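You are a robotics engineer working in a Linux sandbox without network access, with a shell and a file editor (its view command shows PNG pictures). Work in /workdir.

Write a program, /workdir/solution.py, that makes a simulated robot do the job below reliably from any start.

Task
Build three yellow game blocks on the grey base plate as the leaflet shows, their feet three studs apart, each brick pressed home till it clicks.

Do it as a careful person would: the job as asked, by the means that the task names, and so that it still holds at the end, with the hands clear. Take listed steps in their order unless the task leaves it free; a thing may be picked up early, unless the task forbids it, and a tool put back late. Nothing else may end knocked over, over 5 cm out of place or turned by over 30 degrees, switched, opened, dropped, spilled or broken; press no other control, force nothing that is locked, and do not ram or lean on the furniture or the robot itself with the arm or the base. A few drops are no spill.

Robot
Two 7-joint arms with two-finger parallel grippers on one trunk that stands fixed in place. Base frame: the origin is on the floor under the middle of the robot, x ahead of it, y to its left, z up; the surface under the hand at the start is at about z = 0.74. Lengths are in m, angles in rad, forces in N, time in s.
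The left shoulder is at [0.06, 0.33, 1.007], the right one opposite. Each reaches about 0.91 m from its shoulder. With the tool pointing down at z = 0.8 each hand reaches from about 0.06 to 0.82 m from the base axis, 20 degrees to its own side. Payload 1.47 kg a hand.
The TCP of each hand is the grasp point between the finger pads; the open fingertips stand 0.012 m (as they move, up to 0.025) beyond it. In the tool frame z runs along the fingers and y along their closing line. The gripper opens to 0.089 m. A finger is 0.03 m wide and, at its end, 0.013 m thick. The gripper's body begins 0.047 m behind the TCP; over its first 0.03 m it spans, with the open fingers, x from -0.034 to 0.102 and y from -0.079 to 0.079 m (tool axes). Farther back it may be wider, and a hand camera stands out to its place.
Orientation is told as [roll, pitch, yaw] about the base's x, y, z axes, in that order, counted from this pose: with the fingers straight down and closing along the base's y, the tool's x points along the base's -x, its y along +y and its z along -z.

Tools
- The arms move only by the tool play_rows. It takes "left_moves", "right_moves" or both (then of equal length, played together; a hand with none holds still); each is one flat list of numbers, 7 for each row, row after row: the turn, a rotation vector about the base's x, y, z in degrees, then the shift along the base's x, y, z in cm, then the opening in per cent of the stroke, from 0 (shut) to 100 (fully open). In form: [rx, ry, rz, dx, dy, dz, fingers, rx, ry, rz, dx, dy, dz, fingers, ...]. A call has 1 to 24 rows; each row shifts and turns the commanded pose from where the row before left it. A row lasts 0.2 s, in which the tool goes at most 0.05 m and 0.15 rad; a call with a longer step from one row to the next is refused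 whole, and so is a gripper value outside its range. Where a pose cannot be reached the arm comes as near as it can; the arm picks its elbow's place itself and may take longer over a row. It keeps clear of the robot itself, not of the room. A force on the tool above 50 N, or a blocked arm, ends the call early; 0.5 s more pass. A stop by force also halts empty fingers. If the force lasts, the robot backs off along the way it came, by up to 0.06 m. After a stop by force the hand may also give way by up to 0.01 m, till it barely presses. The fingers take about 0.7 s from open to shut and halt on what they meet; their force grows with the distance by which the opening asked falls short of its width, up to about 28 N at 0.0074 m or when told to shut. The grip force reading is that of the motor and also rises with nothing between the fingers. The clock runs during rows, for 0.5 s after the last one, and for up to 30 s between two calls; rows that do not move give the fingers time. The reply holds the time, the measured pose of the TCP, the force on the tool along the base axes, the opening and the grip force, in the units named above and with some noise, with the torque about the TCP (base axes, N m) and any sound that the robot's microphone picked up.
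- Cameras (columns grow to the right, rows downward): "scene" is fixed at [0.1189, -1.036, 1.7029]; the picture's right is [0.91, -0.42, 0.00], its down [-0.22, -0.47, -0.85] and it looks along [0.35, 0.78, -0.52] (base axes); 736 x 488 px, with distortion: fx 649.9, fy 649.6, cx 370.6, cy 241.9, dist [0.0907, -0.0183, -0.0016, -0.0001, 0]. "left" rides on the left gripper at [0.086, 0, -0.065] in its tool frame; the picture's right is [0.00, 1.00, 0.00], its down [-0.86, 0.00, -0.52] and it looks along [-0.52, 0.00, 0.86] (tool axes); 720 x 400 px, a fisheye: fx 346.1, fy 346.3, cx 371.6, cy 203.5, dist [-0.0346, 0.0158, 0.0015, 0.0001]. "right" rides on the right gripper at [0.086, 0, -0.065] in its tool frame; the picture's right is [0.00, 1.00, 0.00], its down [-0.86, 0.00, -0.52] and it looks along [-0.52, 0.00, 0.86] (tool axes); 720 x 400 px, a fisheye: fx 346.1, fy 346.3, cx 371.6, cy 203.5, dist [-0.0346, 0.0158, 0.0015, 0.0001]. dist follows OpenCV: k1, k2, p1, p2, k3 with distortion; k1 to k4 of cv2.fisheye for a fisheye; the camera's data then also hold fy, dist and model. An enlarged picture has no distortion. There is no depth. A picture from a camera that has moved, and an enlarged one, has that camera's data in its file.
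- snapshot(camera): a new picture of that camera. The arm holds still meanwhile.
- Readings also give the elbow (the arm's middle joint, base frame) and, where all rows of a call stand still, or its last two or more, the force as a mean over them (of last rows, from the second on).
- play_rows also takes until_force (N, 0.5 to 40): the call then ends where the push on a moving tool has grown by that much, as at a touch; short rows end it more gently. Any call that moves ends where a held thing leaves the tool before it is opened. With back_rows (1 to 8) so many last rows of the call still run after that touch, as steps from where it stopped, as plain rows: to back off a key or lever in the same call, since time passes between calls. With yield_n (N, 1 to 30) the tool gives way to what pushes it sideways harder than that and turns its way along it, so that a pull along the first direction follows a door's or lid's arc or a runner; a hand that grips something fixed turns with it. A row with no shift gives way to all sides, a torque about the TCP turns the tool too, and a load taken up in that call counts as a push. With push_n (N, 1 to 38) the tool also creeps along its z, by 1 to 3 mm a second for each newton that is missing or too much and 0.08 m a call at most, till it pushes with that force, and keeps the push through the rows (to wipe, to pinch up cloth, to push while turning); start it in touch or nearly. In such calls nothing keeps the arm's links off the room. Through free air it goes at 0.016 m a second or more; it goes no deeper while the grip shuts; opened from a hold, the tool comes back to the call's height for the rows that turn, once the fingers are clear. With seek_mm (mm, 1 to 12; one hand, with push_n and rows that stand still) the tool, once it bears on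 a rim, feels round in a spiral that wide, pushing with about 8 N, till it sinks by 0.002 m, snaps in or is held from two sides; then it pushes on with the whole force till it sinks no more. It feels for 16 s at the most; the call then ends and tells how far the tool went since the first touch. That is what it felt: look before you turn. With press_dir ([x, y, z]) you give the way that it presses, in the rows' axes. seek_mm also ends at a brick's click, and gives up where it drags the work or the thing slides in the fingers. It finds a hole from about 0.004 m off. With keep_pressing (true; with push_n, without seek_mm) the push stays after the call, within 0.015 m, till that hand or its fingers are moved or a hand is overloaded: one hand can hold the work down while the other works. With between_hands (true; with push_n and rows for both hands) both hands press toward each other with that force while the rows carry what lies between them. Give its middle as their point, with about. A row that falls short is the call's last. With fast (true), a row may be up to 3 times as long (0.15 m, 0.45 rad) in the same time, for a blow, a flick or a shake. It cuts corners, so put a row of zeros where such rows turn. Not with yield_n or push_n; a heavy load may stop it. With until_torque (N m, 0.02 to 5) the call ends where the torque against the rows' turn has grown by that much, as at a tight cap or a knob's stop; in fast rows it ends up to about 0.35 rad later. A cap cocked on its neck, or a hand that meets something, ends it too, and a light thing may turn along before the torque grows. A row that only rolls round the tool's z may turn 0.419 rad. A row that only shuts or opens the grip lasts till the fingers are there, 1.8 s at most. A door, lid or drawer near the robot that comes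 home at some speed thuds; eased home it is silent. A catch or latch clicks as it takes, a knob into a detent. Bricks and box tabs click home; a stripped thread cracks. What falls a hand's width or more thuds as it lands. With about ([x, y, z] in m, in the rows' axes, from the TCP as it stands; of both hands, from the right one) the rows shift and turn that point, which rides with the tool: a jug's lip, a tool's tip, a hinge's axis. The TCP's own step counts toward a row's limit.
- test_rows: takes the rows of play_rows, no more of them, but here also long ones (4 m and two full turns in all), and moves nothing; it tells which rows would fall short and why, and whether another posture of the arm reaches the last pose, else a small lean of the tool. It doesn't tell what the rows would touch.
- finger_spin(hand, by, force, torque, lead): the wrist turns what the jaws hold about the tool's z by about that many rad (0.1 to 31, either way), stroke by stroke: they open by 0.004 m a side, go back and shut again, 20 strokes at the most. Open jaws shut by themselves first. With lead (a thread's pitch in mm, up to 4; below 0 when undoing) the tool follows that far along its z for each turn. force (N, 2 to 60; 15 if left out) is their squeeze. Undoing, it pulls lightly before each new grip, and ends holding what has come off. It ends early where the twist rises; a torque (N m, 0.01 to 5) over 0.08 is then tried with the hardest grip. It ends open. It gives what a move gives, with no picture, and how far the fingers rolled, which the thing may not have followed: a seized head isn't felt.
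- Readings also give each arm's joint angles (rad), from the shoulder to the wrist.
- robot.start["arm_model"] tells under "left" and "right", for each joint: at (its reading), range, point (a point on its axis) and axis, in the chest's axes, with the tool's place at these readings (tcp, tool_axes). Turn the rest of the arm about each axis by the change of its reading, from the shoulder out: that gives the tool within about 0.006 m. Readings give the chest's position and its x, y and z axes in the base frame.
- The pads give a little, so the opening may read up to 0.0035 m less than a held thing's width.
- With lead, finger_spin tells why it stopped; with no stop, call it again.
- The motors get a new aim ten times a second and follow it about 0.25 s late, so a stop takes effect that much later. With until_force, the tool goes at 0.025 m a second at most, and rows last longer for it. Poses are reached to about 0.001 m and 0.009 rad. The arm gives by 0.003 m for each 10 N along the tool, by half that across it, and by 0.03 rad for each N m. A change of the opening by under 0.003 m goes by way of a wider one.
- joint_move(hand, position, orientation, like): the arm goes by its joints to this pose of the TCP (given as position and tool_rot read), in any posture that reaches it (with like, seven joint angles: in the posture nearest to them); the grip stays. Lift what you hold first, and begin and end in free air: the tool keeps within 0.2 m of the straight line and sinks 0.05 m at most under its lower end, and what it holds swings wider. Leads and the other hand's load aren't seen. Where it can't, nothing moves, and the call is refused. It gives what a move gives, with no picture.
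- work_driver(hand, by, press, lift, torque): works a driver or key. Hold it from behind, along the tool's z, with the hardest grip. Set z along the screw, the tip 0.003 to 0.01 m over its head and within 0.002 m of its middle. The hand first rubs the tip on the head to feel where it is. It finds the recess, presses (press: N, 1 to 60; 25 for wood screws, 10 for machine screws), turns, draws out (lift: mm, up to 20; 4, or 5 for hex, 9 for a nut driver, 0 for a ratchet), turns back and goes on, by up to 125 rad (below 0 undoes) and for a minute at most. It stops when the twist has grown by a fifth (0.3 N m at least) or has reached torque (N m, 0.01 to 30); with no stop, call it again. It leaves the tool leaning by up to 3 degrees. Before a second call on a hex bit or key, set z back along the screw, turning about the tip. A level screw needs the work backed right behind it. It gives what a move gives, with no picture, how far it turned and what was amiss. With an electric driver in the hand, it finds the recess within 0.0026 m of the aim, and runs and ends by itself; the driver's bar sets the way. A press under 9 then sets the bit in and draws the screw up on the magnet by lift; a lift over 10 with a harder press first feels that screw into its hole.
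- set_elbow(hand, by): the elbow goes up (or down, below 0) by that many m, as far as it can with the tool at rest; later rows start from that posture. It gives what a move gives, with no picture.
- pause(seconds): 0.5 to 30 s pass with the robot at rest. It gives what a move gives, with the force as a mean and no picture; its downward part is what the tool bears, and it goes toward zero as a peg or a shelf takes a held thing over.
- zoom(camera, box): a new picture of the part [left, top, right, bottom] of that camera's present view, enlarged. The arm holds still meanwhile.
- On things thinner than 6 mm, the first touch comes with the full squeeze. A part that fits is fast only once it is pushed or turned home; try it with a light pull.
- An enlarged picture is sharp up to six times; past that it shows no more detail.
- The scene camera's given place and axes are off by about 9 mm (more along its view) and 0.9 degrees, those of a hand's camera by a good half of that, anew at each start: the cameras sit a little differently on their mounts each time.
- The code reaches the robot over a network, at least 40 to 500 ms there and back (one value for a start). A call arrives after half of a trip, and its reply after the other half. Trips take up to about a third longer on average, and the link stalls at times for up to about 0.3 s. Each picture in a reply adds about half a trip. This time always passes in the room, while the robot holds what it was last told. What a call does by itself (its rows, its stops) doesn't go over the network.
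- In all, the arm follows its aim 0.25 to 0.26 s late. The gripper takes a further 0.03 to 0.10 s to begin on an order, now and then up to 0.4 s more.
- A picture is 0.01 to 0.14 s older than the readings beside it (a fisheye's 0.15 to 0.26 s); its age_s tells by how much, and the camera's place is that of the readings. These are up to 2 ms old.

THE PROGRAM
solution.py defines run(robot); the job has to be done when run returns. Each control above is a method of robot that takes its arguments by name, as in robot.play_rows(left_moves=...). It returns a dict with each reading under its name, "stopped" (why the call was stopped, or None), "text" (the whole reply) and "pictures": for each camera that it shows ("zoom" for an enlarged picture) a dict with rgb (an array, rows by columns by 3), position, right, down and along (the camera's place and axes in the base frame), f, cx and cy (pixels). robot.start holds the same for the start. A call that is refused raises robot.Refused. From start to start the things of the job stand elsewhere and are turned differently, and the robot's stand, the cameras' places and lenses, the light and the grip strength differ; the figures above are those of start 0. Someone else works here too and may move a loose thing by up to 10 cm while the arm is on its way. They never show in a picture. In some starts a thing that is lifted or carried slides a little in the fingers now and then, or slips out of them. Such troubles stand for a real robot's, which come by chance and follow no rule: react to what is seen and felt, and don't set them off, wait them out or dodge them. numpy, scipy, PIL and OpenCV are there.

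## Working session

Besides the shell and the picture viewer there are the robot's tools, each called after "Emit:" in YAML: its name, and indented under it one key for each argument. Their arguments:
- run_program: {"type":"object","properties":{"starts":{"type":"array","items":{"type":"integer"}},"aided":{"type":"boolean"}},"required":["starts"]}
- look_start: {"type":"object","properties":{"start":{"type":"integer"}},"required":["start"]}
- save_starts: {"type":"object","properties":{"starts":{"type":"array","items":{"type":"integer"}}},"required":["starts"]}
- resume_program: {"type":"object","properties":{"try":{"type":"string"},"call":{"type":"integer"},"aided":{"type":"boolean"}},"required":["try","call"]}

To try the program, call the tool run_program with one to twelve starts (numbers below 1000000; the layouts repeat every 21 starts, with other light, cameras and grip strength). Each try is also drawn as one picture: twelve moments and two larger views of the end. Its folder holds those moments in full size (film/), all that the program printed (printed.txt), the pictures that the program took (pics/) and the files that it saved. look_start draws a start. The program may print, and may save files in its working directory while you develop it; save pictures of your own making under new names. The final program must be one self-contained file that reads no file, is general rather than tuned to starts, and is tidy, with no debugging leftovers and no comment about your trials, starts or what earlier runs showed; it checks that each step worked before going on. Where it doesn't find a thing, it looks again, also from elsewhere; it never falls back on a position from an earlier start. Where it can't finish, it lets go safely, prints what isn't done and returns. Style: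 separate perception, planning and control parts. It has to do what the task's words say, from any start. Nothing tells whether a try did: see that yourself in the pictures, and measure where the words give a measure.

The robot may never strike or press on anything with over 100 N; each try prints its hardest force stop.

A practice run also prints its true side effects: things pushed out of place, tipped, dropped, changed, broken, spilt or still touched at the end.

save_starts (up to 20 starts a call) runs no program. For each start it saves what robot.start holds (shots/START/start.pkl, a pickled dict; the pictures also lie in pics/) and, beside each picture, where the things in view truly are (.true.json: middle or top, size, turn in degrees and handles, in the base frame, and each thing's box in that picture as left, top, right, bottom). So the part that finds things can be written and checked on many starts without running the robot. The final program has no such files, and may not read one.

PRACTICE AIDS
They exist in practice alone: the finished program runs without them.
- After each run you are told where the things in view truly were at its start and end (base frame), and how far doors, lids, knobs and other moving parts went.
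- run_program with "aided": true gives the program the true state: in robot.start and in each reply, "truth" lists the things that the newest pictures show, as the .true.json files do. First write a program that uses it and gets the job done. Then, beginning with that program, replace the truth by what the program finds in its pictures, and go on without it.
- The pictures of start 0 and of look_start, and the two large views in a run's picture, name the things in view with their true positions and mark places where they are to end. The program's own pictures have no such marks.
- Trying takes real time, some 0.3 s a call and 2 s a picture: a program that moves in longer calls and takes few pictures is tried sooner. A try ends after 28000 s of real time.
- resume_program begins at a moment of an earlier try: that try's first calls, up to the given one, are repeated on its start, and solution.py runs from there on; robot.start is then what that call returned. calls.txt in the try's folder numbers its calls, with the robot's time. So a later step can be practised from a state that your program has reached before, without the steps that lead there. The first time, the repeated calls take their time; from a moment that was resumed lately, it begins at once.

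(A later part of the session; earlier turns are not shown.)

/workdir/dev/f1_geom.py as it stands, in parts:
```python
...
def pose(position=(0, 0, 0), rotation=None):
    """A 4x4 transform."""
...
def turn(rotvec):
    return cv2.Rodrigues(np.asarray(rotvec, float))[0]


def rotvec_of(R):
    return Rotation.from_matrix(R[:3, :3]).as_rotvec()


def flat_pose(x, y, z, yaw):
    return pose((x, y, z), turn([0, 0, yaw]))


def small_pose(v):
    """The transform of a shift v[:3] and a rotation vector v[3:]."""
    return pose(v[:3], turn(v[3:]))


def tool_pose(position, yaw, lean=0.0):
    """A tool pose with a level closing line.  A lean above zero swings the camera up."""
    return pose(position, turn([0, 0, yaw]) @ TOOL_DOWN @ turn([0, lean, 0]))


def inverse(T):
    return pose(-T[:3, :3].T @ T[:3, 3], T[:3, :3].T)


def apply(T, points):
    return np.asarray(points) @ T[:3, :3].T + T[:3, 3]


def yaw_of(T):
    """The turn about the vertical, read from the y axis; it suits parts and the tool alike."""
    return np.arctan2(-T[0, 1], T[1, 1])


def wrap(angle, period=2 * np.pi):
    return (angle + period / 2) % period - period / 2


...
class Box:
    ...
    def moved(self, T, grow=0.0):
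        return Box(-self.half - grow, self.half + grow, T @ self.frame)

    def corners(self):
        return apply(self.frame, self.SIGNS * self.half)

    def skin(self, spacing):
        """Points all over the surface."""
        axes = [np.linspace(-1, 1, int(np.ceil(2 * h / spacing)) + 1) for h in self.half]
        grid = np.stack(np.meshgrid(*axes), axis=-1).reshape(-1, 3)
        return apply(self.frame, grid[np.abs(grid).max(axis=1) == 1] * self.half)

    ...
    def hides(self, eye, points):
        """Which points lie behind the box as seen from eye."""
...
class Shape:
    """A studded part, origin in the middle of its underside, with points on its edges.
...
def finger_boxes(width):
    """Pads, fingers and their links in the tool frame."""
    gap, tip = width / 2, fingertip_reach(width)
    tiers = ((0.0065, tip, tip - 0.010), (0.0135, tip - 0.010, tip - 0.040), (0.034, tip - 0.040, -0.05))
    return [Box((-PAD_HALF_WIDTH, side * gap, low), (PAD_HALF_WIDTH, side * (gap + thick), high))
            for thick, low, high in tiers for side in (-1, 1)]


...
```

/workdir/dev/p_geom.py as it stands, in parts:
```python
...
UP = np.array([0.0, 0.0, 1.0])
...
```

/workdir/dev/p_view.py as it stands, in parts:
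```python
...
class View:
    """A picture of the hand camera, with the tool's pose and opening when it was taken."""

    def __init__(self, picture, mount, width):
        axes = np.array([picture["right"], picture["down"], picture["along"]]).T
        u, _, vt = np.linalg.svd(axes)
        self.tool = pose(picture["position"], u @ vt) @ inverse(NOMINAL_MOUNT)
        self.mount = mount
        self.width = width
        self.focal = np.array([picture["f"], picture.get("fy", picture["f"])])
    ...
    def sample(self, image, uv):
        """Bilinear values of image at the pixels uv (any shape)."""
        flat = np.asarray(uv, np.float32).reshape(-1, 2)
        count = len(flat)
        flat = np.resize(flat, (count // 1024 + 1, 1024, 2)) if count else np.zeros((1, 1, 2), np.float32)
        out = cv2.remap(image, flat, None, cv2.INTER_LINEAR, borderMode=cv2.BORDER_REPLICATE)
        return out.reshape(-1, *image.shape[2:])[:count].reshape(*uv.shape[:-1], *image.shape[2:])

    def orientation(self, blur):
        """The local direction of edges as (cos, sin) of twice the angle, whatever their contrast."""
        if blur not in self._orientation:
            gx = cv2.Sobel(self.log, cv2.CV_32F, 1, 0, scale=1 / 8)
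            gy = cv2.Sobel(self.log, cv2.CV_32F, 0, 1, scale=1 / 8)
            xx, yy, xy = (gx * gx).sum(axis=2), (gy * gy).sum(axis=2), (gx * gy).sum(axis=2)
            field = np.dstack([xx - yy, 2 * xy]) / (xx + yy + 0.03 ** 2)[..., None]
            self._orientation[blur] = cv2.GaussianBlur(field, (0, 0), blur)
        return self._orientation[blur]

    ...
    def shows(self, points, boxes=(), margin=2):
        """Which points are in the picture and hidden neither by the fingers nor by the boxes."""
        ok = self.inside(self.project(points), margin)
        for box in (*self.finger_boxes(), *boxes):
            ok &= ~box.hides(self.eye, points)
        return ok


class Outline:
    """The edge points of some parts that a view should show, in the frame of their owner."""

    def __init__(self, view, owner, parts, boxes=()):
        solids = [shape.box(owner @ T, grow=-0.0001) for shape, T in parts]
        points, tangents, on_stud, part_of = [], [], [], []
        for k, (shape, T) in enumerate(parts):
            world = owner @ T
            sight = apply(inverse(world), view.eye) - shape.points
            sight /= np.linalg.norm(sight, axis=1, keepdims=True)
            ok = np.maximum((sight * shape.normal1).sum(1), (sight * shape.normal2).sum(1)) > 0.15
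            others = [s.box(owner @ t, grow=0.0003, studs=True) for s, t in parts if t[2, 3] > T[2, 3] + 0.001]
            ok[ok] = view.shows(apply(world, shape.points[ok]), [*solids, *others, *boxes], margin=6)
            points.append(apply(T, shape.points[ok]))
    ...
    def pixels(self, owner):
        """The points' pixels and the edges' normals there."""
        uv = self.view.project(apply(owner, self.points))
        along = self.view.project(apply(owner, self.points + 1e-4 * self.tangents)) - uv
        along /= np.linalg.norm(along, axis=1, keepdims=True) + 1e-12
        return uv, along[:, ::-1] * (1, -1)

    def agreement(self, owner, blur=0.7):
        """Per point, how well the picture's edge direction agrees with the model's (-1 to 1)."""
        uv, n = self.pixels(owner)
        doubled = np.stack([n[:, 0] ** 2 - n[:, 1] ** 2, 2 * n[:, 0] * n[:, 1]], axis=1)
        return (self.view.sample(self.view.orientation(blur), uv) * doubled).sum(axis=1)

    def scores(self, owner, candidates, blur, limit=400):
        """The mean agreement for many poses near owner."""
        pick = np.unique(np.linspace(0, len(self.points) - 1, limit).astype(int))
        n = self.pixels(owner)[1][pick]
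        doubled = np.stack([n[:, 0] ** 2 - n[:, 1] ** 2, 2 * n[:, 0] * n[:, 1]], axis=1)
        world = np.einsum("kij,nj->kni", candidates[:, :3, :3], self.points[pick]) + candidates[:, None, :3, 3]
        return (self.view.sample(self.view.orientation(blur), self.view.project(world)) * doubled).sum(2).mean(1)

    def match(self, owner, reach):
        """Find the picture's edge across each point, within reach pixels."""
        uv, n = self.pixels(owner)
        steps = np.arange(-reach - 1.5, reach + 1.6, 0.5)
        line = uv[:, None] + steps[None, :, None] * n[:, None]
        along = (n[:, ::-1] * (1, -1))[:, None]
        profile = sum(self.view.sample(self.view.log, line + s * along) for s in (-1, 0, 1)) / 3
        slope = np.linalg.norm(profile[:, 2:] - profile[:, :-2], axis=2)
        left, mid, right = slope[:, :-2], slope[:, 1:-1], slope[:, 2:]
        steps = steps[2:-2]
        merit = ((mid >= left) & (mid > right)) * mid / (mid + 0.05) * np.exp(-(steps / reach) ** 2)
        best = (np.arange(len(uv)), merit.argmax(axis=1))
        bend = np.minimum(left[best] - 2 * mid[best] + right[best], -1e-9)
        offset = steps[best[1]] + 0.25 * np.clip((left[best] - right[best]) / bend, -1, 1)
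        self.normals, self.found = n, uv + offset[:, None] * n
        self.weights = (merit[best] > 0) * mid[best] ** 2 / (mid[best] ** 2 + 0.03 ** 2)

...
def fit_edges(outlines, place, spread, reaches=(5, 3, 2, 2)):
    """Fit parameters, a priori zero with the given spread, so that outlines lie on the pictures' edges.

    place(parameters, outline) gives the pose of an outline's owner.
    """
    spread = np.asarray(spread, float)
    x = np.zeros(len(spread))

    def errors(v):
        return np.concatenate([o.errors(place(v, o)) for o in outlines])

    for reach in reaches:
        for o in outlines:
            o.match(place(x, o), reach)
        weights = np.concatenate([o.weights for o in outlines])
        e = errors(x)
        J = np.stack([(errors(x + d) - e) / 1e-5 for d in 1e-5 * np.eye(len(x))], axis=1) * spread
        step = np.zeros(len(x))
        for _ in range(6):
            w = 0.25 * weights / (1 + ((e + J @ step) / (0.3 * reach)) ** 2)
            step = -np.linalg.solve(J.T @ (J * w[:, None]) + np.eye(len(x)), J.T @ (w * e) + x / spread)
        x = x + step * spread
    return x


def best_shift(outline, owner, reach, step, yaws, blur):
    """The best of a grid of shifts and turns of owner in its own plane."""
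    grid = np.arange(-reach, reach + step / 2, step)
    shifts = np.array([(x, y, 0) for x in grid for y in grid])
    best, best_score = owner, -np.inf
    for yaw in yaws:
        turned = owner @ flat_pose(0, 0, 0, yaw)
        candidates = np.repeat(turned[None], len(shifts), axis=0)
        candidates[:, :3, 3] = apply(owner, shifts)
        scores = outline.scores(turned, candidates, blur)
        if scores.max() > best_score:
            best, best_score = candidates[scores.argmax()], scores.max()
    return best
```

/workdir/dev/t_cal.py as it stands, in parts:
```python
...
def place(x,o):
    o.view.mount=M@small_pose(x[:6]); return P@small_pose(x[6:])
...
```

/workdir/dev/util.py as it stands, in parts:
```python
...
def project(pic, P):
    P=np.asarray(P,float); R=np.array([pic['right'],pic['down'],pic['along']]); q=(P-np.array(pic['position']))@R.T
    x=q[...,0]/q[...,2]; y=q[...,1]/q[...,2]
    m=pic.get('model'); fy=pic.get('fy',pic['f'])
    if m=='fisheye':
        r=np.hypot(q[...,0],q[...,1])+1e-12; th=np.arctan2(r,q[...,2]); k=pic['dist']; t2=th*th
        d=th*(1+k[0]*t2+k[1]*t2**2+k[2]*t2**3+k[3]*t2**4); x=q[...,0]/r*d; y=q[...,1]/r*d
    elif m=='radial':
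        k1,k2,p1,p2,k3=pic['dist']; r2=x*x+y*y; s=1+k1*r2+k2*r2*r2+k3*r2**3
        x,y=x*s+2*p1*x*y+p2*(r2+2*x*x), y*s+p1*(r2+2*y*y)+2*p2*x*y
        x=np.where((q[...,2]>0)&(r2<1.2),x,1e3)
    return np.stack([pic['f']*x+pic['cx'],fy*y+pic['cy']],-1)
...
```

```bash
cd /workdir && cat > dev/f2_view.py <<'EOF'


# ============================================================================================
# Perception: pictures, and fitting the edges of known parts to them
# ============================================================================================

_TILT = np.arcsin(0.5176)
NOMINAL_MOUNT = pose((0.086, 0, -0.0647), np.array([[0, -np.cos(_TILT), -np.sin(_TILT)],
                                                    [1, 0, 0],
                                                    [0, -np.sin(_TILT), np.cos(_TILT)]]))


class Lens:
    """A pinhole or fisheye projection."""

    def __init__(self, picture):
        self.focal = np.array([picture["f"], picture.get("fy", picture["f"])])
        self.centre = np.array([picture["cx"], picture["cy"]])
        self.size = np.array(picture["rgb"].shape[1::-1])
        self.fisheye = np.array(picture["dist"]) if picture.get("model") == "fisheye" else None

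    def project(self, q):
        """Pixels of points in the camera's frame."""
        if self.fisheye is None:
            xy = q[..., :2] / np.maximum(q[..., 2:], 1e-4)
        else:
            r = np.hypot(q[..., :1], q[..., 1:2]) + 1e-12
            theta = np.arctan2(r, q[..., 2:])
            xy = q[..., :2] * (theta * np.polyval([*self.fisheye[::-1], 1], theta ** 2) / r)
        return xy * self.focal + self.centre

    def covers(self, uv, margin=2):
        ok = (uv > margin).all(axis=-1) & (uv < self.size - 1 - margin).all(axis=-1)
        if self.fisheye is not None:
            ok &= np.linalg.norm((uv - self.centre) / self.focal, axis=-1) < 0.95
        return ok


def sample(image, uv):
    """Bilinear values of image at the pixels uv (any shape)."""
    flat = np.asarray(uv, np.float32).reshape(-1, 2)
    table = np.zeros((len(flat) // 1024 + 1, 1024, 2), np.float32)
    table.reshape(-1, 2)[:len(flat)] = np.clip(flat, -10, 1e4)
    out = cv2.remap(image, table, None, cv2.INTER_LINEAR, borderMode=cv2.BORDER_REPLICATE)
    return out.reshape(-1, *image.shape[2:])[:len(flat)].reshape(*uv.shape[:-1], *image.shape[2:])


class View:
    """A picture of the hand camera, with the tool's pose and opening when it was taken."""

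    def __init__(self, picture, mount, width):
        axes = np.array([picture["right"], picture["down"], picture["along"]]).T
        u, _, vt = np.linalg.svd(axes)
        self.tool = pose(picture["position"], u @ vt) @ inverse(NOMINAL_MOUNT)
        self.mount = mount
        self.lens = Lens(picture)
        self.fingers = [box.moved(self.tool) for box in finger_boxes(width)]
        self.rgb = cv2.GaussianBlur(np.asarray(picture["rgb"], np.float32), (0, 0), 0.8)
        self.log = np.log(self.rgb + 12)
        self._orientation = {}

    @property
    def camera(self):
        return self.tool @ self.mount

    @property
    def eye(self):
        return self.camera[:3, 3]

    def project(self, points):
        return self.lens.project(apply(inverse(self.camera), points))

    def orientation(self, blur):
        """The local direction of edges as (cos, sin) of twice the angle, whatever their contrast."""
        if not self._orientation:
            gx = cv2.Sobel(self.log, cv2.CV_32F, 1, 0, scale=1 / 8)
            gy = cv2.Sobel(self.log, cv2.CV_32F, 0, 1, scale=1 / 8)
            xx, yy, xy = (cv2.transform(p, np.ones((1, 3))) for p in (gx * gx, gy * gy, gx * gy))
            self._orientation[0] = np.dstack([xx - yy, 2 * xy]) / (xx + yy + 0.03 ** 2)[..., None]
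        if blur not in self._orientation:
            self._orientation[blur] = cv2.GaussianBlur(self._orientation[0], (0, 0), blur)
        return self._orientation[blur]

    def shows(self, points, boxes=(), margin=2):
        """Which points are in the picture and hidden neither by the fingers nor by the boxes."""
        ok = self.lens.covers(self.project(points), margin)
        for box in (*self.fingers, *boxes):
            ok &= ~box.hides(self.eye, points)
        return ok

    def silhouettes(self, boxes):
        """An image that is 1 where one of the boxes is and 0 elsewhere."""
        mask = np.zeros(self.rgb.shape[:2], np.uint8)
        for box in boxes:
            q = apply(inverse(self.camera), box.corners() if self.lens.fisheye is None else box.skin(0.02))
            uv = self.lens.project(q[q[:, 2] > 0.005])
            if len(uv) > 2:
                outline = cv2.convexHull(np.round(np.clip(uv, -5000, 5000) * 16).astype(np.int32))
                cv2.fillConvexPoly(mask, outline, 1, shift=4)
        return mask.astype(np.float32)

    def unroll(self, image, points, hidden):
        """The values of image where the points are, and whether they can be seen there."""
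        uv = self.project(points)
        return sample(image, uv), self.lens.covers(uv) & (sample(hidden, uv) < 0.01)

    def hidden(self, boxes=(), slack=0.001):
        """An image of what the fingers and the boxes cover, all grown by slack."""
        return self.silhouettes([box.moved(np.eye(4), slack) for box in (*self.fingers, *boxes)])


class Raster:
    """A grid of square cells over the table; rows run along x and columns along y."""

    def __init__(self, low, high, step):
        self.step = step
        self.x, self.y = (np.arange(a, b, step, dtype=np.float32) for a, b in zip(low, high))
        self.xy = np.stack(np.meshgrid(self.x, self.y, indexing="ij"), axis=-1)

    def at(self, z):
        return np.dstack([self.xy, np.full(self.xy.shape[:2], z, np.float32)])

    def pixels(self, xy):
        return (xy - (self.x[0], self.y[0]))[..., ::-1] / self.step

    def rectangle(self, size, yaw, reach):
        """A kernel that is 1 inside a turned rectangle and 0 outside, with a soft rim."""
        cells = np.arange(-int(reach / self.step), int(reach / self.step) + 1) * self.step
        local = np.stack(np.meshgrid(cells, cells, indexing="ij"), axis=-1) @ turn(UP * yaw)[:2, :2]
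        depth = (np.asarray(size[:2]) / 2 - np.abs(local)).min(axis=-1)
        return np.clip(depth / self.step + 0.5, 0, 1).astype(np.float32)


class Outline:
    """The edge points of some parts that a view should show, in the frame of their owner.

    parts is a list of (shape, pose in the owner's frame); boxes are other things in the way.
    An edge that rests on something is left out, for its shadow misplaces it.
    """

    def __init__(self, view, owner, parts, boxes=(), resting=True):
        solids = [shape.box(owner @ T, grow=-0.0001) for shape, T in parts]
        points, tangents, kinds, part_of = [], [], [], []
        for k, (shape, T) in enumerate(parts):
            world = owner @ T
            sight = apply(inverse(world), view.eye) - shape.points
            sight /= np.linalg.norm(sight, axis=1, keepdims=True)
            ok = np.maximum((sight * shape.normal1).sum(1), (sight * shape.normal2).sum(1)) > 0.15
            if resting:
                ok &= shape.kinds != Shape.FOOT
            higher = [s.box(owner @ t, grow=0.0003, studs=True) for s, t in parts if t[2, 3] > T[2, 3] + 0.001]
            ok[ok] = view.shows(apply(world, shape.points[ok]), [*solids, *higher, *boxes], margin=6)
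            points.append(apply(T, shape.points[ok]))
            tangents.append(shape.tangents[ok] @ T[:3, :3].T)
            kinds.append(shape.kinds[ok])
            part_of.append(np.full(ok.sum(), k))
        self.view = view
        self.points, self.tangents = np.concatenate(points), np.concatenate(tangents)
        self.on_stud, self.part_of = np.concatenate(kinds) == Shape.STUD, np.concatenate(part_of)

    def __len__(self):
        return len(self.points)

    def pixels(self, owner):
        """The points' pixels and the edges' normals there."""
        uv = self.view.project(apply(owner, self.points))
        along = self.view.project(apply(owner, self.points + 1e-4 * self.tangents)) - uv
        along /= np.linalg.norm(along, axis=1, keepdims=True) + 1e-12
        return uv, along[:, ::-1] * (1, -1)

    @staticmethod
    def doubled(n):
        return np.stack([n[:, 0] ** 2 - n[:, 1] ** 2, 2 * n[:, 0] * n[:, 1]], axis=1)

    def agreement(self, owner, blur=0.7):
        """Per point, how well the picture's edge direction agrees with the model's (-1 to 1)."""
        uv, n = self.pixels(owner)
        return (sample(self.view.orientation(blur), uv) * self.doubled(n)).sum(axis=1)

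    def quality(self, owner, which=slice(None)):
        """The mean agreement; few points count for less."""
        values = self.agreement(owner)[which]
        return values.sum() / (len(values) + 10)

    def scores(self, owner, candidates, blur, limit=400):
        """The mean agreement for many poses near owner."""
        pick = np.random.default_rng(0).permutation(len(self))[:limit]
        doubled = self.doubled(self.pixels(owner)[1][pick])
        seen = inverse(self.view.camera) @ candidates
        q = self.points[pick] @ seen[:, :3, :3].transpose(0, 2, 1) + seen[:, None, :3, 3]
        found = sample(self.view.orientation(blur), self.view.lens.project(q))
        return (found * doubled).sum(axis=(1, 2)) / (len(pick) + 1)

    def match(self, owner, reach):
        """Find the picture's edge across each point, within reach pixels."""
        uv, n = self.pixels(owner)
        steps = np.arange(-reach - 1.5, reach + 1.6, 0.5)
        line = uv[:, None] + steps[None, :, None] * n[:, None]
        along = (n[:, ::-1] * (1, -1))[:, None]
        profile = sum(sample(self.view.log, line + s * along) for s in (-1, 0, 1)) / 3
        slope = np.linalg.norm(profile[:, 2:] - profile[:, :-2], axis=2)
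        left, mid, right = slope[:, :-2], slope[:, 1:-1], slope[:, 2:]
        steps = steps[2:-2]
        merit = ((mid >= left) & (mid > right)) * mid / (mid + 0.05) * np.exp(-(steps / reach) ** 2)
        best = (np.arange(len(uv)), merit.argmax(axis=1))
        bend = np.minimum(left[best] - 2 * mid[best] + right[best], -1e-9)
        offset = steps[best[1]] + 0.25 * np.clip((left[best] - right[best]) / bend, -1, 1)
        self.normals, self.found = n, uv + offset[:, None] * n
        self.weights = (merit[best] > 0) * mid[best] ** 2 / (mid[best] ** 2 + 0.03 ** 2)

    def errors(self, owner):
        return ((self.view.project(apply(owner, self.points)) - self.found) * self.normals).sum(axis=1)


def fit_edges(outlines, place, spread, reaches=(5, 3, 2, 2)):
    """Fit parameters, a priori zero with the given spread, so that outlines lie on the pictures' edges.

    place(parameters, outline) gives the pose of an outline's owner.
    """
    spread = np.asarray(spread, float)
    x = np.zeros(len(spread))

    def errors(v):
        return np.concatenate([o.errors(place(v, o)) for o in outlines])

    for reach in reaches:
        for o in outlines:
            o.match(place(x, o), reach)
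        weights = np.concatenate([o.weights for o in outlines])
        e = errors(x)
        J = np.stack([(errors(x + d) - e) / 1e-5 for d in 1e-5 * np.eye(len(x))], axis=1) * spread
        step = np.zeros(len(x))
        for _ in range(6):
            w = 0.25 * weights / (1 + ((e + J @ step) / (0.3 * reach)) ** 2)
            step = -np.linalg.solve(J.T @ (J * w[:, None]) + np.eye(len(x)), J.T @ (w * e) + x / spread)
        x = x + step * spread
    return x


ON_THE_TABLE = (0.003, 0.003, 1e-6, 1e-6, 1e-6, 0.05)
ANYHOW = (0.003, 0.003, 0.003, 0.05, 0.05, 0.05)


def fit_pose(outlines, owner, spread, reaches=(5, 3, 2, 2)):
    """Refine the pose of the outlines' owner; spread limits its shifts and turns in its own frame."""
    return owner @ small_pose(fit_edges(outlines, lambda x, _: owner @ small_pose(x), spread, reaches))


def best_shift(outline, owner, reach, step, yaws, blur):
    """The best of a grid of shifts and turns of owner in its own plane."""
    grid = np.arange(-reach, reach + step / 2, step)
    shifts = np.array([(x, y, 0) for x in grid for y in grid])
    best, best_score = owner, -np.inf
    for yaw in yaws:
        turned = owner @ flat_pose(0, 0, 0, yaw)
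        candidates = np.repeat(turned[None], len(shifts), axis=0)
        candidates[:, :3, 3] = apply(owner, shifts)
        scores = outline.scores(turned, candidates, blur)
        if scores.max() > best_score:
            best, best_score = candidates[scores.argmax()], scores.max()
    return best
EOF
cat > dev/f3a_room.py <<'EOF'


# ============================================================================================
# Perception: the work area, the plate and the bricks
# ============================================================================================

@dataclass
class Border:
    """A straight border of the work area; inward is its unit normal in the table's plane."""
    point: np.ndarray
    inward: np.ndarray

    def depth(self, points):
        return (np.asarray(points)[..., :2] - self.point) @ self.inward


@dataclass
class Room:
    """The work area lies between the wall, the table's front edge, the leaflet and a parts board."""
    wall: Border
    front: Border
    leaflet: Border
    board: Border

    @property
    def borders(self):
        return self.wall, self.front, self.leaflet, self.board

    def depth(self, points):
        return np.min([border.depth(points) for border in self.borders], axis=0)

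    def raster(self, step, rim=0.0):
        low = (self.front.point[0] - rim, self.board.point[1] - rim)
        return Raster(low, (self.leaflet.point[0] + 0.03 + rim, self.wall.point[1] + rim), step)


def find_room(views, table_z):
    """Find the four lines at which the blue table top ends, or None if one doesn't show."""
    raster = Raster((0.15, -0.3), (1.15, 0.85), 0.002)
    tops = []
    for view in views:
        blueness = view.log[..., 2] - view.log[..., 0] - 0.3 * view.log[..., 1]
        values, seen = view.unroll(blueness, raster.at(table_z), view.hidden(slack=0.005))
        tops.append(np.where(seen, values, np.nan).astype(np.float32))

    def border(inward, across, along, turns):
        """The line across which the blueness rises inward, over most of the given stretch."""
        inward = np.array(inward, float)
        sideways, middle = np.abs(inward[::-1]), np.mean(along)
        offsets = np.arange(*across, 0.002)[:, None, None] * np.abs(inward) + middle * sideways
        stretch = np.arange(along[0] - middle, along[1] - middle, 0.005)[None, :, None]
        best, best_rise = None, 0.1
        for angle in np.radians(turns):
            R = turn(UP * angle)[:2, :2]
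            line, normal = offsets + stretch * (R @ sideways), R @ inward
            rises = np.concatenate([sum(np.sign(d) * sample(top, raster.pixels(line + d * normal)) / 2
                                        for d in (-0.008, -0.003, 0.003, 0.008)) for top in tops], axis=1)
            count = np.isfinite(rises).sum(axis=1)
            rise = np.sort(rises, axis=1)[np.arange(len(rises)), count // 4]
            rise = np.where(count > stretch.size // 4, rise, 0)
            if rise.max() > best_rise:
                best, best_rise = Border(offsets[rise.argmax(), 0], normal), rise.max()
        return best

    square, askew = np.arange(-3, 3.1, 0.5), np.arange(-15, 15.1, 1.0)
    wall = border((0, -1), (0.35, 0.8), (0.48, 0.82), square)
    if wall is None:
        return None
    left = wall.point[1]
    front = border((1, 0), (0.2, 0.6), (left - 0.45, left - 0.02), square)
    if front is None:
        return None
    near = front.point[0]
    leaflet = border((-1, 0), (near + 0.25, near + 0.6), (left - 0.38, left - 0.06), askew)
    board = border((0, 1), (left - 0.65, left - 0.3), (near + 0.09, near + 0.35), square)
    return Room(wall, front, leaflet, board) if leaflet and board else None
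EOF
cat > dev/lib.py <<'EOF'
import os,sys,pickle,json,time
sys.path.insert(0,'/workdir/dev')
import util
_src=''.join(open('/workdir/dev/'+f).read() for f in sorted(os.listdir('/workdir/dev')) if f[0]=='f' and f[1].isdigit() and f.endswith('.py'))
open('/tmp/_all.py','w').write(_src)
exec(compile(_src,'/tmp/_all.py','exec'))
np.set_printoptions(precision=3,suppress=True,linewidth=160)
def start(s): return pickle.load(open(f'/workdir/shots/{s}/start.pkl','rb'))
def truth(s):
    out={}
    for c in ('left','right','scene'):
        for t in json.load(open(f'/workdir/shots/{s}/pics/000_{c}.true.json'))['things']: out[tuple(t['centre'])]=t
    return list(out.values())
EOF
cat > /tmp/t.py <<'EOF'
import sys; sys.path.insert(0,'dev')
from lib import *
for s in range(20):
    d=start(s); v=View(d['pictures']['left'],NOMINAL_MOUNT,0.089); t=time.time(); r=find_room([v],0.74)
    if r is None: print(s,None); continue
    B=np.array([t['centre'] for t in truth(s) if 'brick' in t['name']])
    print(s,'wall %.3f front %.3f leaf %.3f (%.0f) board %.3f'%(r.wall.point[1],r.front.point[0],r.leaflet.point[0]-r.front.point[0],np.degrees(np.arctan2(r.leaflet.inward[1],-r.leaflet.inward[0])),r.wall.point[1]-r.board.point[1]),r.wall.inward,len(B),[np.round(np.sort(b.depth(B))[:2]*1000) for b in r.borders],'%.2f'%(time.time()-t))
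EOF
python3 /tmp/t.py
```

```text
0 wall 0.464 front 0.436 leaf 0.430 (0) board 0.474 [-0.009 -1.   ] 15 [array([58., 58.]), array([43., 74.]), array([52., 74.]), array([ 76., 166.])] 0.31
1 wall 0.564 front 0.382 leaf 0.432 (1) board 0.462 [-0.009 -1.   ] 15 [array([35., 40.]), array([45., 68.]), array([56., 68.]), array([ 84., 140.])] 0.26
2 wall 0.512 front 0.434 leaf 0.414 (1) board 0.462 [-0.009 -1.   ] 15 [array([50., 55.]), array([51., 72.]), array([56., 75.]), array([55., 77.])] 0.25
3 wall 0.562 front 0.438 leaf 0.442 (3) board 0.480 [-0.009 -1.   ] 15 [array([50., 59.]), array([ 52., 114.]), array([83., 92.]), array([70., 75.])] 0.39
4 wall 0.526 front 0.346 leaf 0.436 (0) board 0.466 [-0.009 -1.   ] 15 [array([47., 80.]), array([45., 70.]), array([ 94., 105.]), array([51., 62.])] 0.40
5 wall 0.512 front 0.380 leaf 0.448 (1) board 0.644 [-0.009 -1.   ] 15 [array([39., 56.]), array([50., 53.]), array([ 76., 118.]), array([216., 261.])] 0.28
6 wall 0.562 front 0.380 leaf 0.418 (1) board 0.464 [-0.009 -1.   ] 15 [array([13., 70.]), array([52., 66.]), array([76., 84.]), array([44., 56.])] 0.27
7 wall 0.570 front 0.390 leaf 0.408 (-1) board 0.470 [ 0.009 -1.   ] 15 [array([37., 47.]), array([56., 63.]), array([34., 53.]), array([48., 54.])] 0.29
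8 wall 0.518 front 0.434 leaf 0.456 (-6) board 0.474 [ 0. -1.] 15 [array([40., 54.]), array([68., 77.]), array([ 81., 160.]), array([60., 79.])] 0.28
9 wall 0.568 front 0.436 leaf 0.410 (-1) board 0.462 [ 0.009 -1.   ] 15 [array([38., 56.]), array([51., 93.]), array([38., 40.]), array([54., 69.])] 0.49
10 wall 0.570 front 0.438 leaf 0.430 (0) board 0.476 [ 0.009 -1.   ] 15 [array([60., 97.]), array([49., 50.]), array([ 74., 118.]), array([61., 71.])] 0.42
11 None
12 None
13 wall 0.470 front 0.388 leaf 0.446 (-8) board 0.468 [ 0.009 -1.   ] 15 [array([82., 85.]), array([66., 73.]), array([75., 99.]), array([56., 59.])] 0.28
14 wall 0.466 front 0.386 leaf 0.426 (-5) board 0.466 [-0.009 -1.   ] 15 [array([ 92., 115.]), array([28., 43.]), array([47., 78.]), array([19., 52.])] 0.32
15 wall 0.622 front 0.380 leaf 0.410 (2) board 0.470 [ 0.009 -1.   ] 15 [array([46., 60.]), array([75., 76.]), array([41., 99.]), array([41., 49.])] 0.40
16 None
17 wall 0.472 front 0.480 leaf 0.464 (6) board 0.466 [-0.009 -1.   ] 15 [array([55., 79.]), array([70., 80.]), array([72., 85.]), array([ 75., 117.])] 0.49
18 wall 0.470 front 0.386 leaf 0.444 (6) board 0.458 [-0.009 -1.   ] 15 [array([54., 73.]), array([70., 81.]), array([73., 87.]), array([44., 48.])] 0.35
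19 wall 0.470 front 0.338 leaf 0.452 (7) board 0.470 [ 0. -1.] 15 [array([72., 90.]), array([51., 54.]), array([71., 79.]), array([54., 81.])] 0.30
```

```bash
cd /workdir && cat > dev/f3a_room.py <<'EOF'


# ============================================================================================
# Perception: the work area, the plate and the bricks
# ============================================================================================

@dataclass
class Border:
    """A straight border of the work area; inward is its unit normal in the table's plane."""
    point: np.ndarray
    inward: np.ndarray

    def depth(self, points):
        return (np.asarray(points)[..., :2] - self.point) @ self.inward


@dataclass
class Room:
    """The work area lies between the wall, the table's front edge, the leaflet and a parts board."""
    wall: Border
    front: Border
    leaflet: Border
    board: Border

    def depth(self, points):
        return np.min([b.depth(points) for b in (self.wall, self.front, self.leaflet, self.board)], axis=0)

    def raster(self, step, rim=0.0):
        low = (self.front.point[0] - rim, self.board.point[1] - rim)
        return Raster(low, (self.leaflet.point[0] + 0.03 + rim, self.wall.point[1] + rim), step)


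class BorderFinder:
    """Finds the straight lines at which the blue table top ends."""

    def __init__(self, views, table_z):
        self.raster = Raster((0.15, -0.3), (1.15, 0.85), 0.002)
        self.tops = []
        for view in views:
            blueness = view.log[..., 2] - view.log[..., 0] - 0.3 * view.log[..., 1]
            values, seen = view.unroll(blueness, self.raster.at(table_z), view.hidden(slack=0.005))
            self.tops.append(np.where(seen, values, np.nan).astype(np.float32))

    def border(self, inward, across, along, askew):
        """The line across which the blueness rises inward over most of the stretch along, or None."""
        inward = np.array(inward, float)
        sideways, middle = np.abs(inward[::-1]), np.mean(along)
        offsets = np.arange(*across, 0.002)[:, None, None] * np.abs(inward) + middle * sideways
        stretch = np.arange(along[0] - middle, along[1] - middle, 0.005)[None, :, None]
        best, best_rise = None, 0.08
        for angle in np.linspace(-askew, askew, 21):
            R = turn(UP * angle)[:2, :2]
            line, normal = offsets + stretch * (R @ sideways), R @ inward
            rises = np.concatenate([sum(np.sign(d) * sample(top, self.raster.pixels(line + d * normal)) / 2
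                                        for d in (-0.006, -0.002, 0.002, 0.006)) for top in self.tops], axis=1)
            count = np.isfinite(rises).sum(axis=1)
            rise = np.sort(rises, axis=1)[np.arange(len(rises)), count // 4]
            rise = np.where(count > stretch.size // 4, rise, 0)
            if rise.max() > best_rise:
                best, best_rise = Border(offsets[rise.argmax(), 0], normal), rise.max()
        return best

    def corner(self):
        """The wall's side of the table and its front edge, or None."""
        wall = self.border((0, -1), (0.35, 0.8), (0.48, 0.82), 0.06)
        front = wall and self.border((1, 0), (0.2, 0.6), wall.point[1] - np.array([0.45, 0.02]), 0.06)
        return front and (wall, front)

    def room(self):
        corner = self.corner()
        if corner is None:
            return None
        left, near = corner[0].point[1], corner[1].point[0]
        leaflet = self.border((-1, 0), (near + 0.25, near + 0.6), (left - 0.38, left - 0.06), 0.2)
        board = self.border((0, 1), (left - 0.58, left - 0.3), (near + 0.09, near + 0.35), 0.06)
        return leaflet and board and Room(*corner, leaflet, board)
EOF
cat > dev/f4a_kin.py <<'EOF'


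# ============================================================================================
# Planning
# ============================================================================================

class Kinematics:
    """The left arm's chain of joints."""

    JOINT_STIFFNESS = np.array([1900, 1900, 1250, 1250, 1250, 1000, 1000.0])    # N m / rad
    TOOL_GIVE = np.array([0.00015, 0.00015, 0.0003])                            # m / N
    LIMIT_MARGINS = np.array([0.2, 0.2, 0.2, 0.45, 0.3, 0.2, 0.45])

    def __init__(self, start):
        model = start["arm_model"]["left"]
        chest = pose(start["chest position"], np.array(start["chest axes"]).T)
        self.rest, self.limits = np.array(model["at"]), np.array(model["range"])
        self.points = apply(chest, model["point"])
        self.axes = np.array(model["axis"]) @ chest[:3, :3].T
        self.axes /= np.linalg.norm(self.axes, axis=1, keepdims=True)
        self.tool = chest @ pose(model["tcp"], np.array(model["tool_axes"]).T)

    def chain(self, joints):
        """The tool's pose, and a point on each joint's axis and that axis."""
        T, points, axes = np.eye(4), [], []
        for point, axis, angle in zip(self.points, self.axes, joints - self.rest):
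            points.append(T[:3, :3] @ point + T[:3, 3])
            axes.append(T[:3, :3] @ axis)
            R = turn(axis * angle)
            T = T @ pose(point - R @ point, R)
        return T @ self.tool, np.array(points), np.array(axes)

    @staticmethod
    def jacobian(points, axes, at):
        return np.vstack([np.cross(axes, at - points).T, axes.T])

    def solve(self, goal, seed):
        """Joint angles near seed that reach goal well within their limits, or None."""
        joints = np.array(seed, float)
        joints[6] += wrap(yaw_of(goal) - yaw_of(self.chain(joints)[0]))
        for _ in range(25):
            tool, points, axes = self.chain(joints)
            error = np.concatenate([goal[:3, 3] - tool[:3, 3], rotvec_of(goal[:3, :3] @ tool[:3, :3].T)])
            if np.abs(error).max() < 0.0005:
                joints[6] = wrap(joints[6])
                room = np.minimum(joints - self.limits[:, 0], self.limits[:, 1] - joints)
                bent_wrist = joints[5] > 0.35
                return joints if bent_wrist and (room > self.LIMIT_MARGINS).all() else None
            J = self.jacobian(points, axes, tool[:3, 3])
            step = J.T @ np.linalg.solve(J @ J.T + 0.0004 * np.eye(6), error)
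            joints += step * min(1, 0.5 / np.abs(step).max())
        return None

    def give(self, joints, contact):
        """How far the tool is shifted and turned (six values) by each newton that pushes up at contact."""
        tool, points, axes = self.chain(joints)
        torques = self.jacobian(points, axes, contact)[2]
        give = self.jacobian(points, axes, tool[:3, 3]) @ (torques / self.JOINT_STIFFNESS)
        give[:3] += tool[:3, :3] @ (self.TOOL_GIVE * tool[2, :3])
        return give
EOF
cat > /tmp/t.py <<'EOF'
import sys; sys.path.insert(0,'dev')
from lib import *
d=start(7); k=Kinematics(d); q=np.array(d['left_joint angles'])
L=pickle.load(open('runs/015_start7/log.pkl','rb'))
for tag,p,r,_ in L[::8]:
    T=k.chain(np.array(r['left_joint angles']))[0]; print(np.array(r['left_joint angles']),r['left_elbow'],(T[:3,3]-r['left_position'])*1000, k.give(np.array(r['left_joint angles']),T[:3,3]-0.025*UP)*1000)
for x in np.arange(0.6,0.96,0.04):
    t=time.time(); print('%.2f'%x,[ (lambda j: None if j is None else np.round(j[[3,5,6]],1).tolist())(k.solve(tool_pose((x,0.33,0.77),-np.pi,np.radians(l)),q)) for l in (0,15,30,45,60)],'%.3f'%(time.time()-t))
EOF
python3 /tmp/t.py
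```

```text
[-0.398  0.304  0.522  2.246 -0.291  0.656 -1.056] [0.1907, 0.3561, 1.2739] [ 0.001  0.129 -0.02 ] [ 0.185 -0.02   0.484  0.017 -0.534 -0.016]
[-0.466  0.389  0.489  2.213 -0.319  0.604 -1.285] [0.209, 0.3758, 1.2622] [-0.002  0.02   0.043] [ 0.192 -0.001  0.487  0.059 -0.535 -0.018]
[-0.218  0.305  0.25   2.217 -0.122  0.639  0.115] [0.1965, 0.3482, 1.2712] [-0.252 -0.72  -0.445] [ 0.199 -0.001  0.508  0.029 -0.58  -0.007]
[-0.464  0.377  0.436  2.224 -0.279  0.585 -1.368] [0.2081, 0.3775, 1.2622] [-0.439  0.106 -0.195] [ 0.194  0.01   0.49   0.082 -0.542 -0.015]
[-0.424  0.321  0.405  2.213 -0.215  0.644 -1.26 ] [0.1944, 0.3688, 1.2688] [ 0.393 -0.274  0.413] [ 0.193  0.009  0.5    0.081 -0.558 -0.012]
[-0.457  0.374  0.379  2.22  -0.246  0.583 -1.442] [0.2046, 0.3774, 1.2633] [ 0.101 -0.24   0.162] [ 0.196  0.019  0.495  0.103 -0.547 -0.014]
[-0.459  0.374  0.377  2.224 -0.246  0.578 -1.443] [0.2028, 0.3804, 1.2603] [-0.227  0.239 -0.473] [ 0.196  0.02   0.494  0.105 -0.546 -0.014]
[-0.393  0.311  0.323  2.222 -0.168  0.625 -1.34 ] [0.1909, 0.3708, 1.2697] [-0.104 -0.47  -0.138] [ 0.196  0.019  0.506  0.099 -0.569 -0.009]
[-0.438  0.363  0.312  2.218 -0.201  0.585 -1.522] [0.2044, 0.3785, 1.2643] [ 0.141 -0.255  0.631] [ 0.198  0.029  0.5    0.123 -0.554 -0.011]
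0.60 [[1.9, 0.7, 0.2], None, None, None, None] 0.030
0.64 [[1.8, 0.8, 0.2], None, None, None, None] 0.029
0.68 [[1.6, 0.9, 0.2], [1.9, 0.4, 0.2], None, None, None] 0.028
0.72 [[1.3, 1.0, 0.1], [1.7, 0.5, 0.2], None, None, None] 0.028
0.76 [[1.0, 1.1, 0.1], [1.4, 0.6, 0.2], None, None, None] 0.028
0.80 [None, [1.2, 0.7, 0.1], None, None, None] 0.042
0.84 [None, [0.7, 0.9, 0.1], [1.2, 0.4, 0.2], None, None] 0.043
0.88 [None, None, [0.8, 0.5, 0.1], None, None] 0.057
0.92 [None, None, None, None, None] 0.071
```

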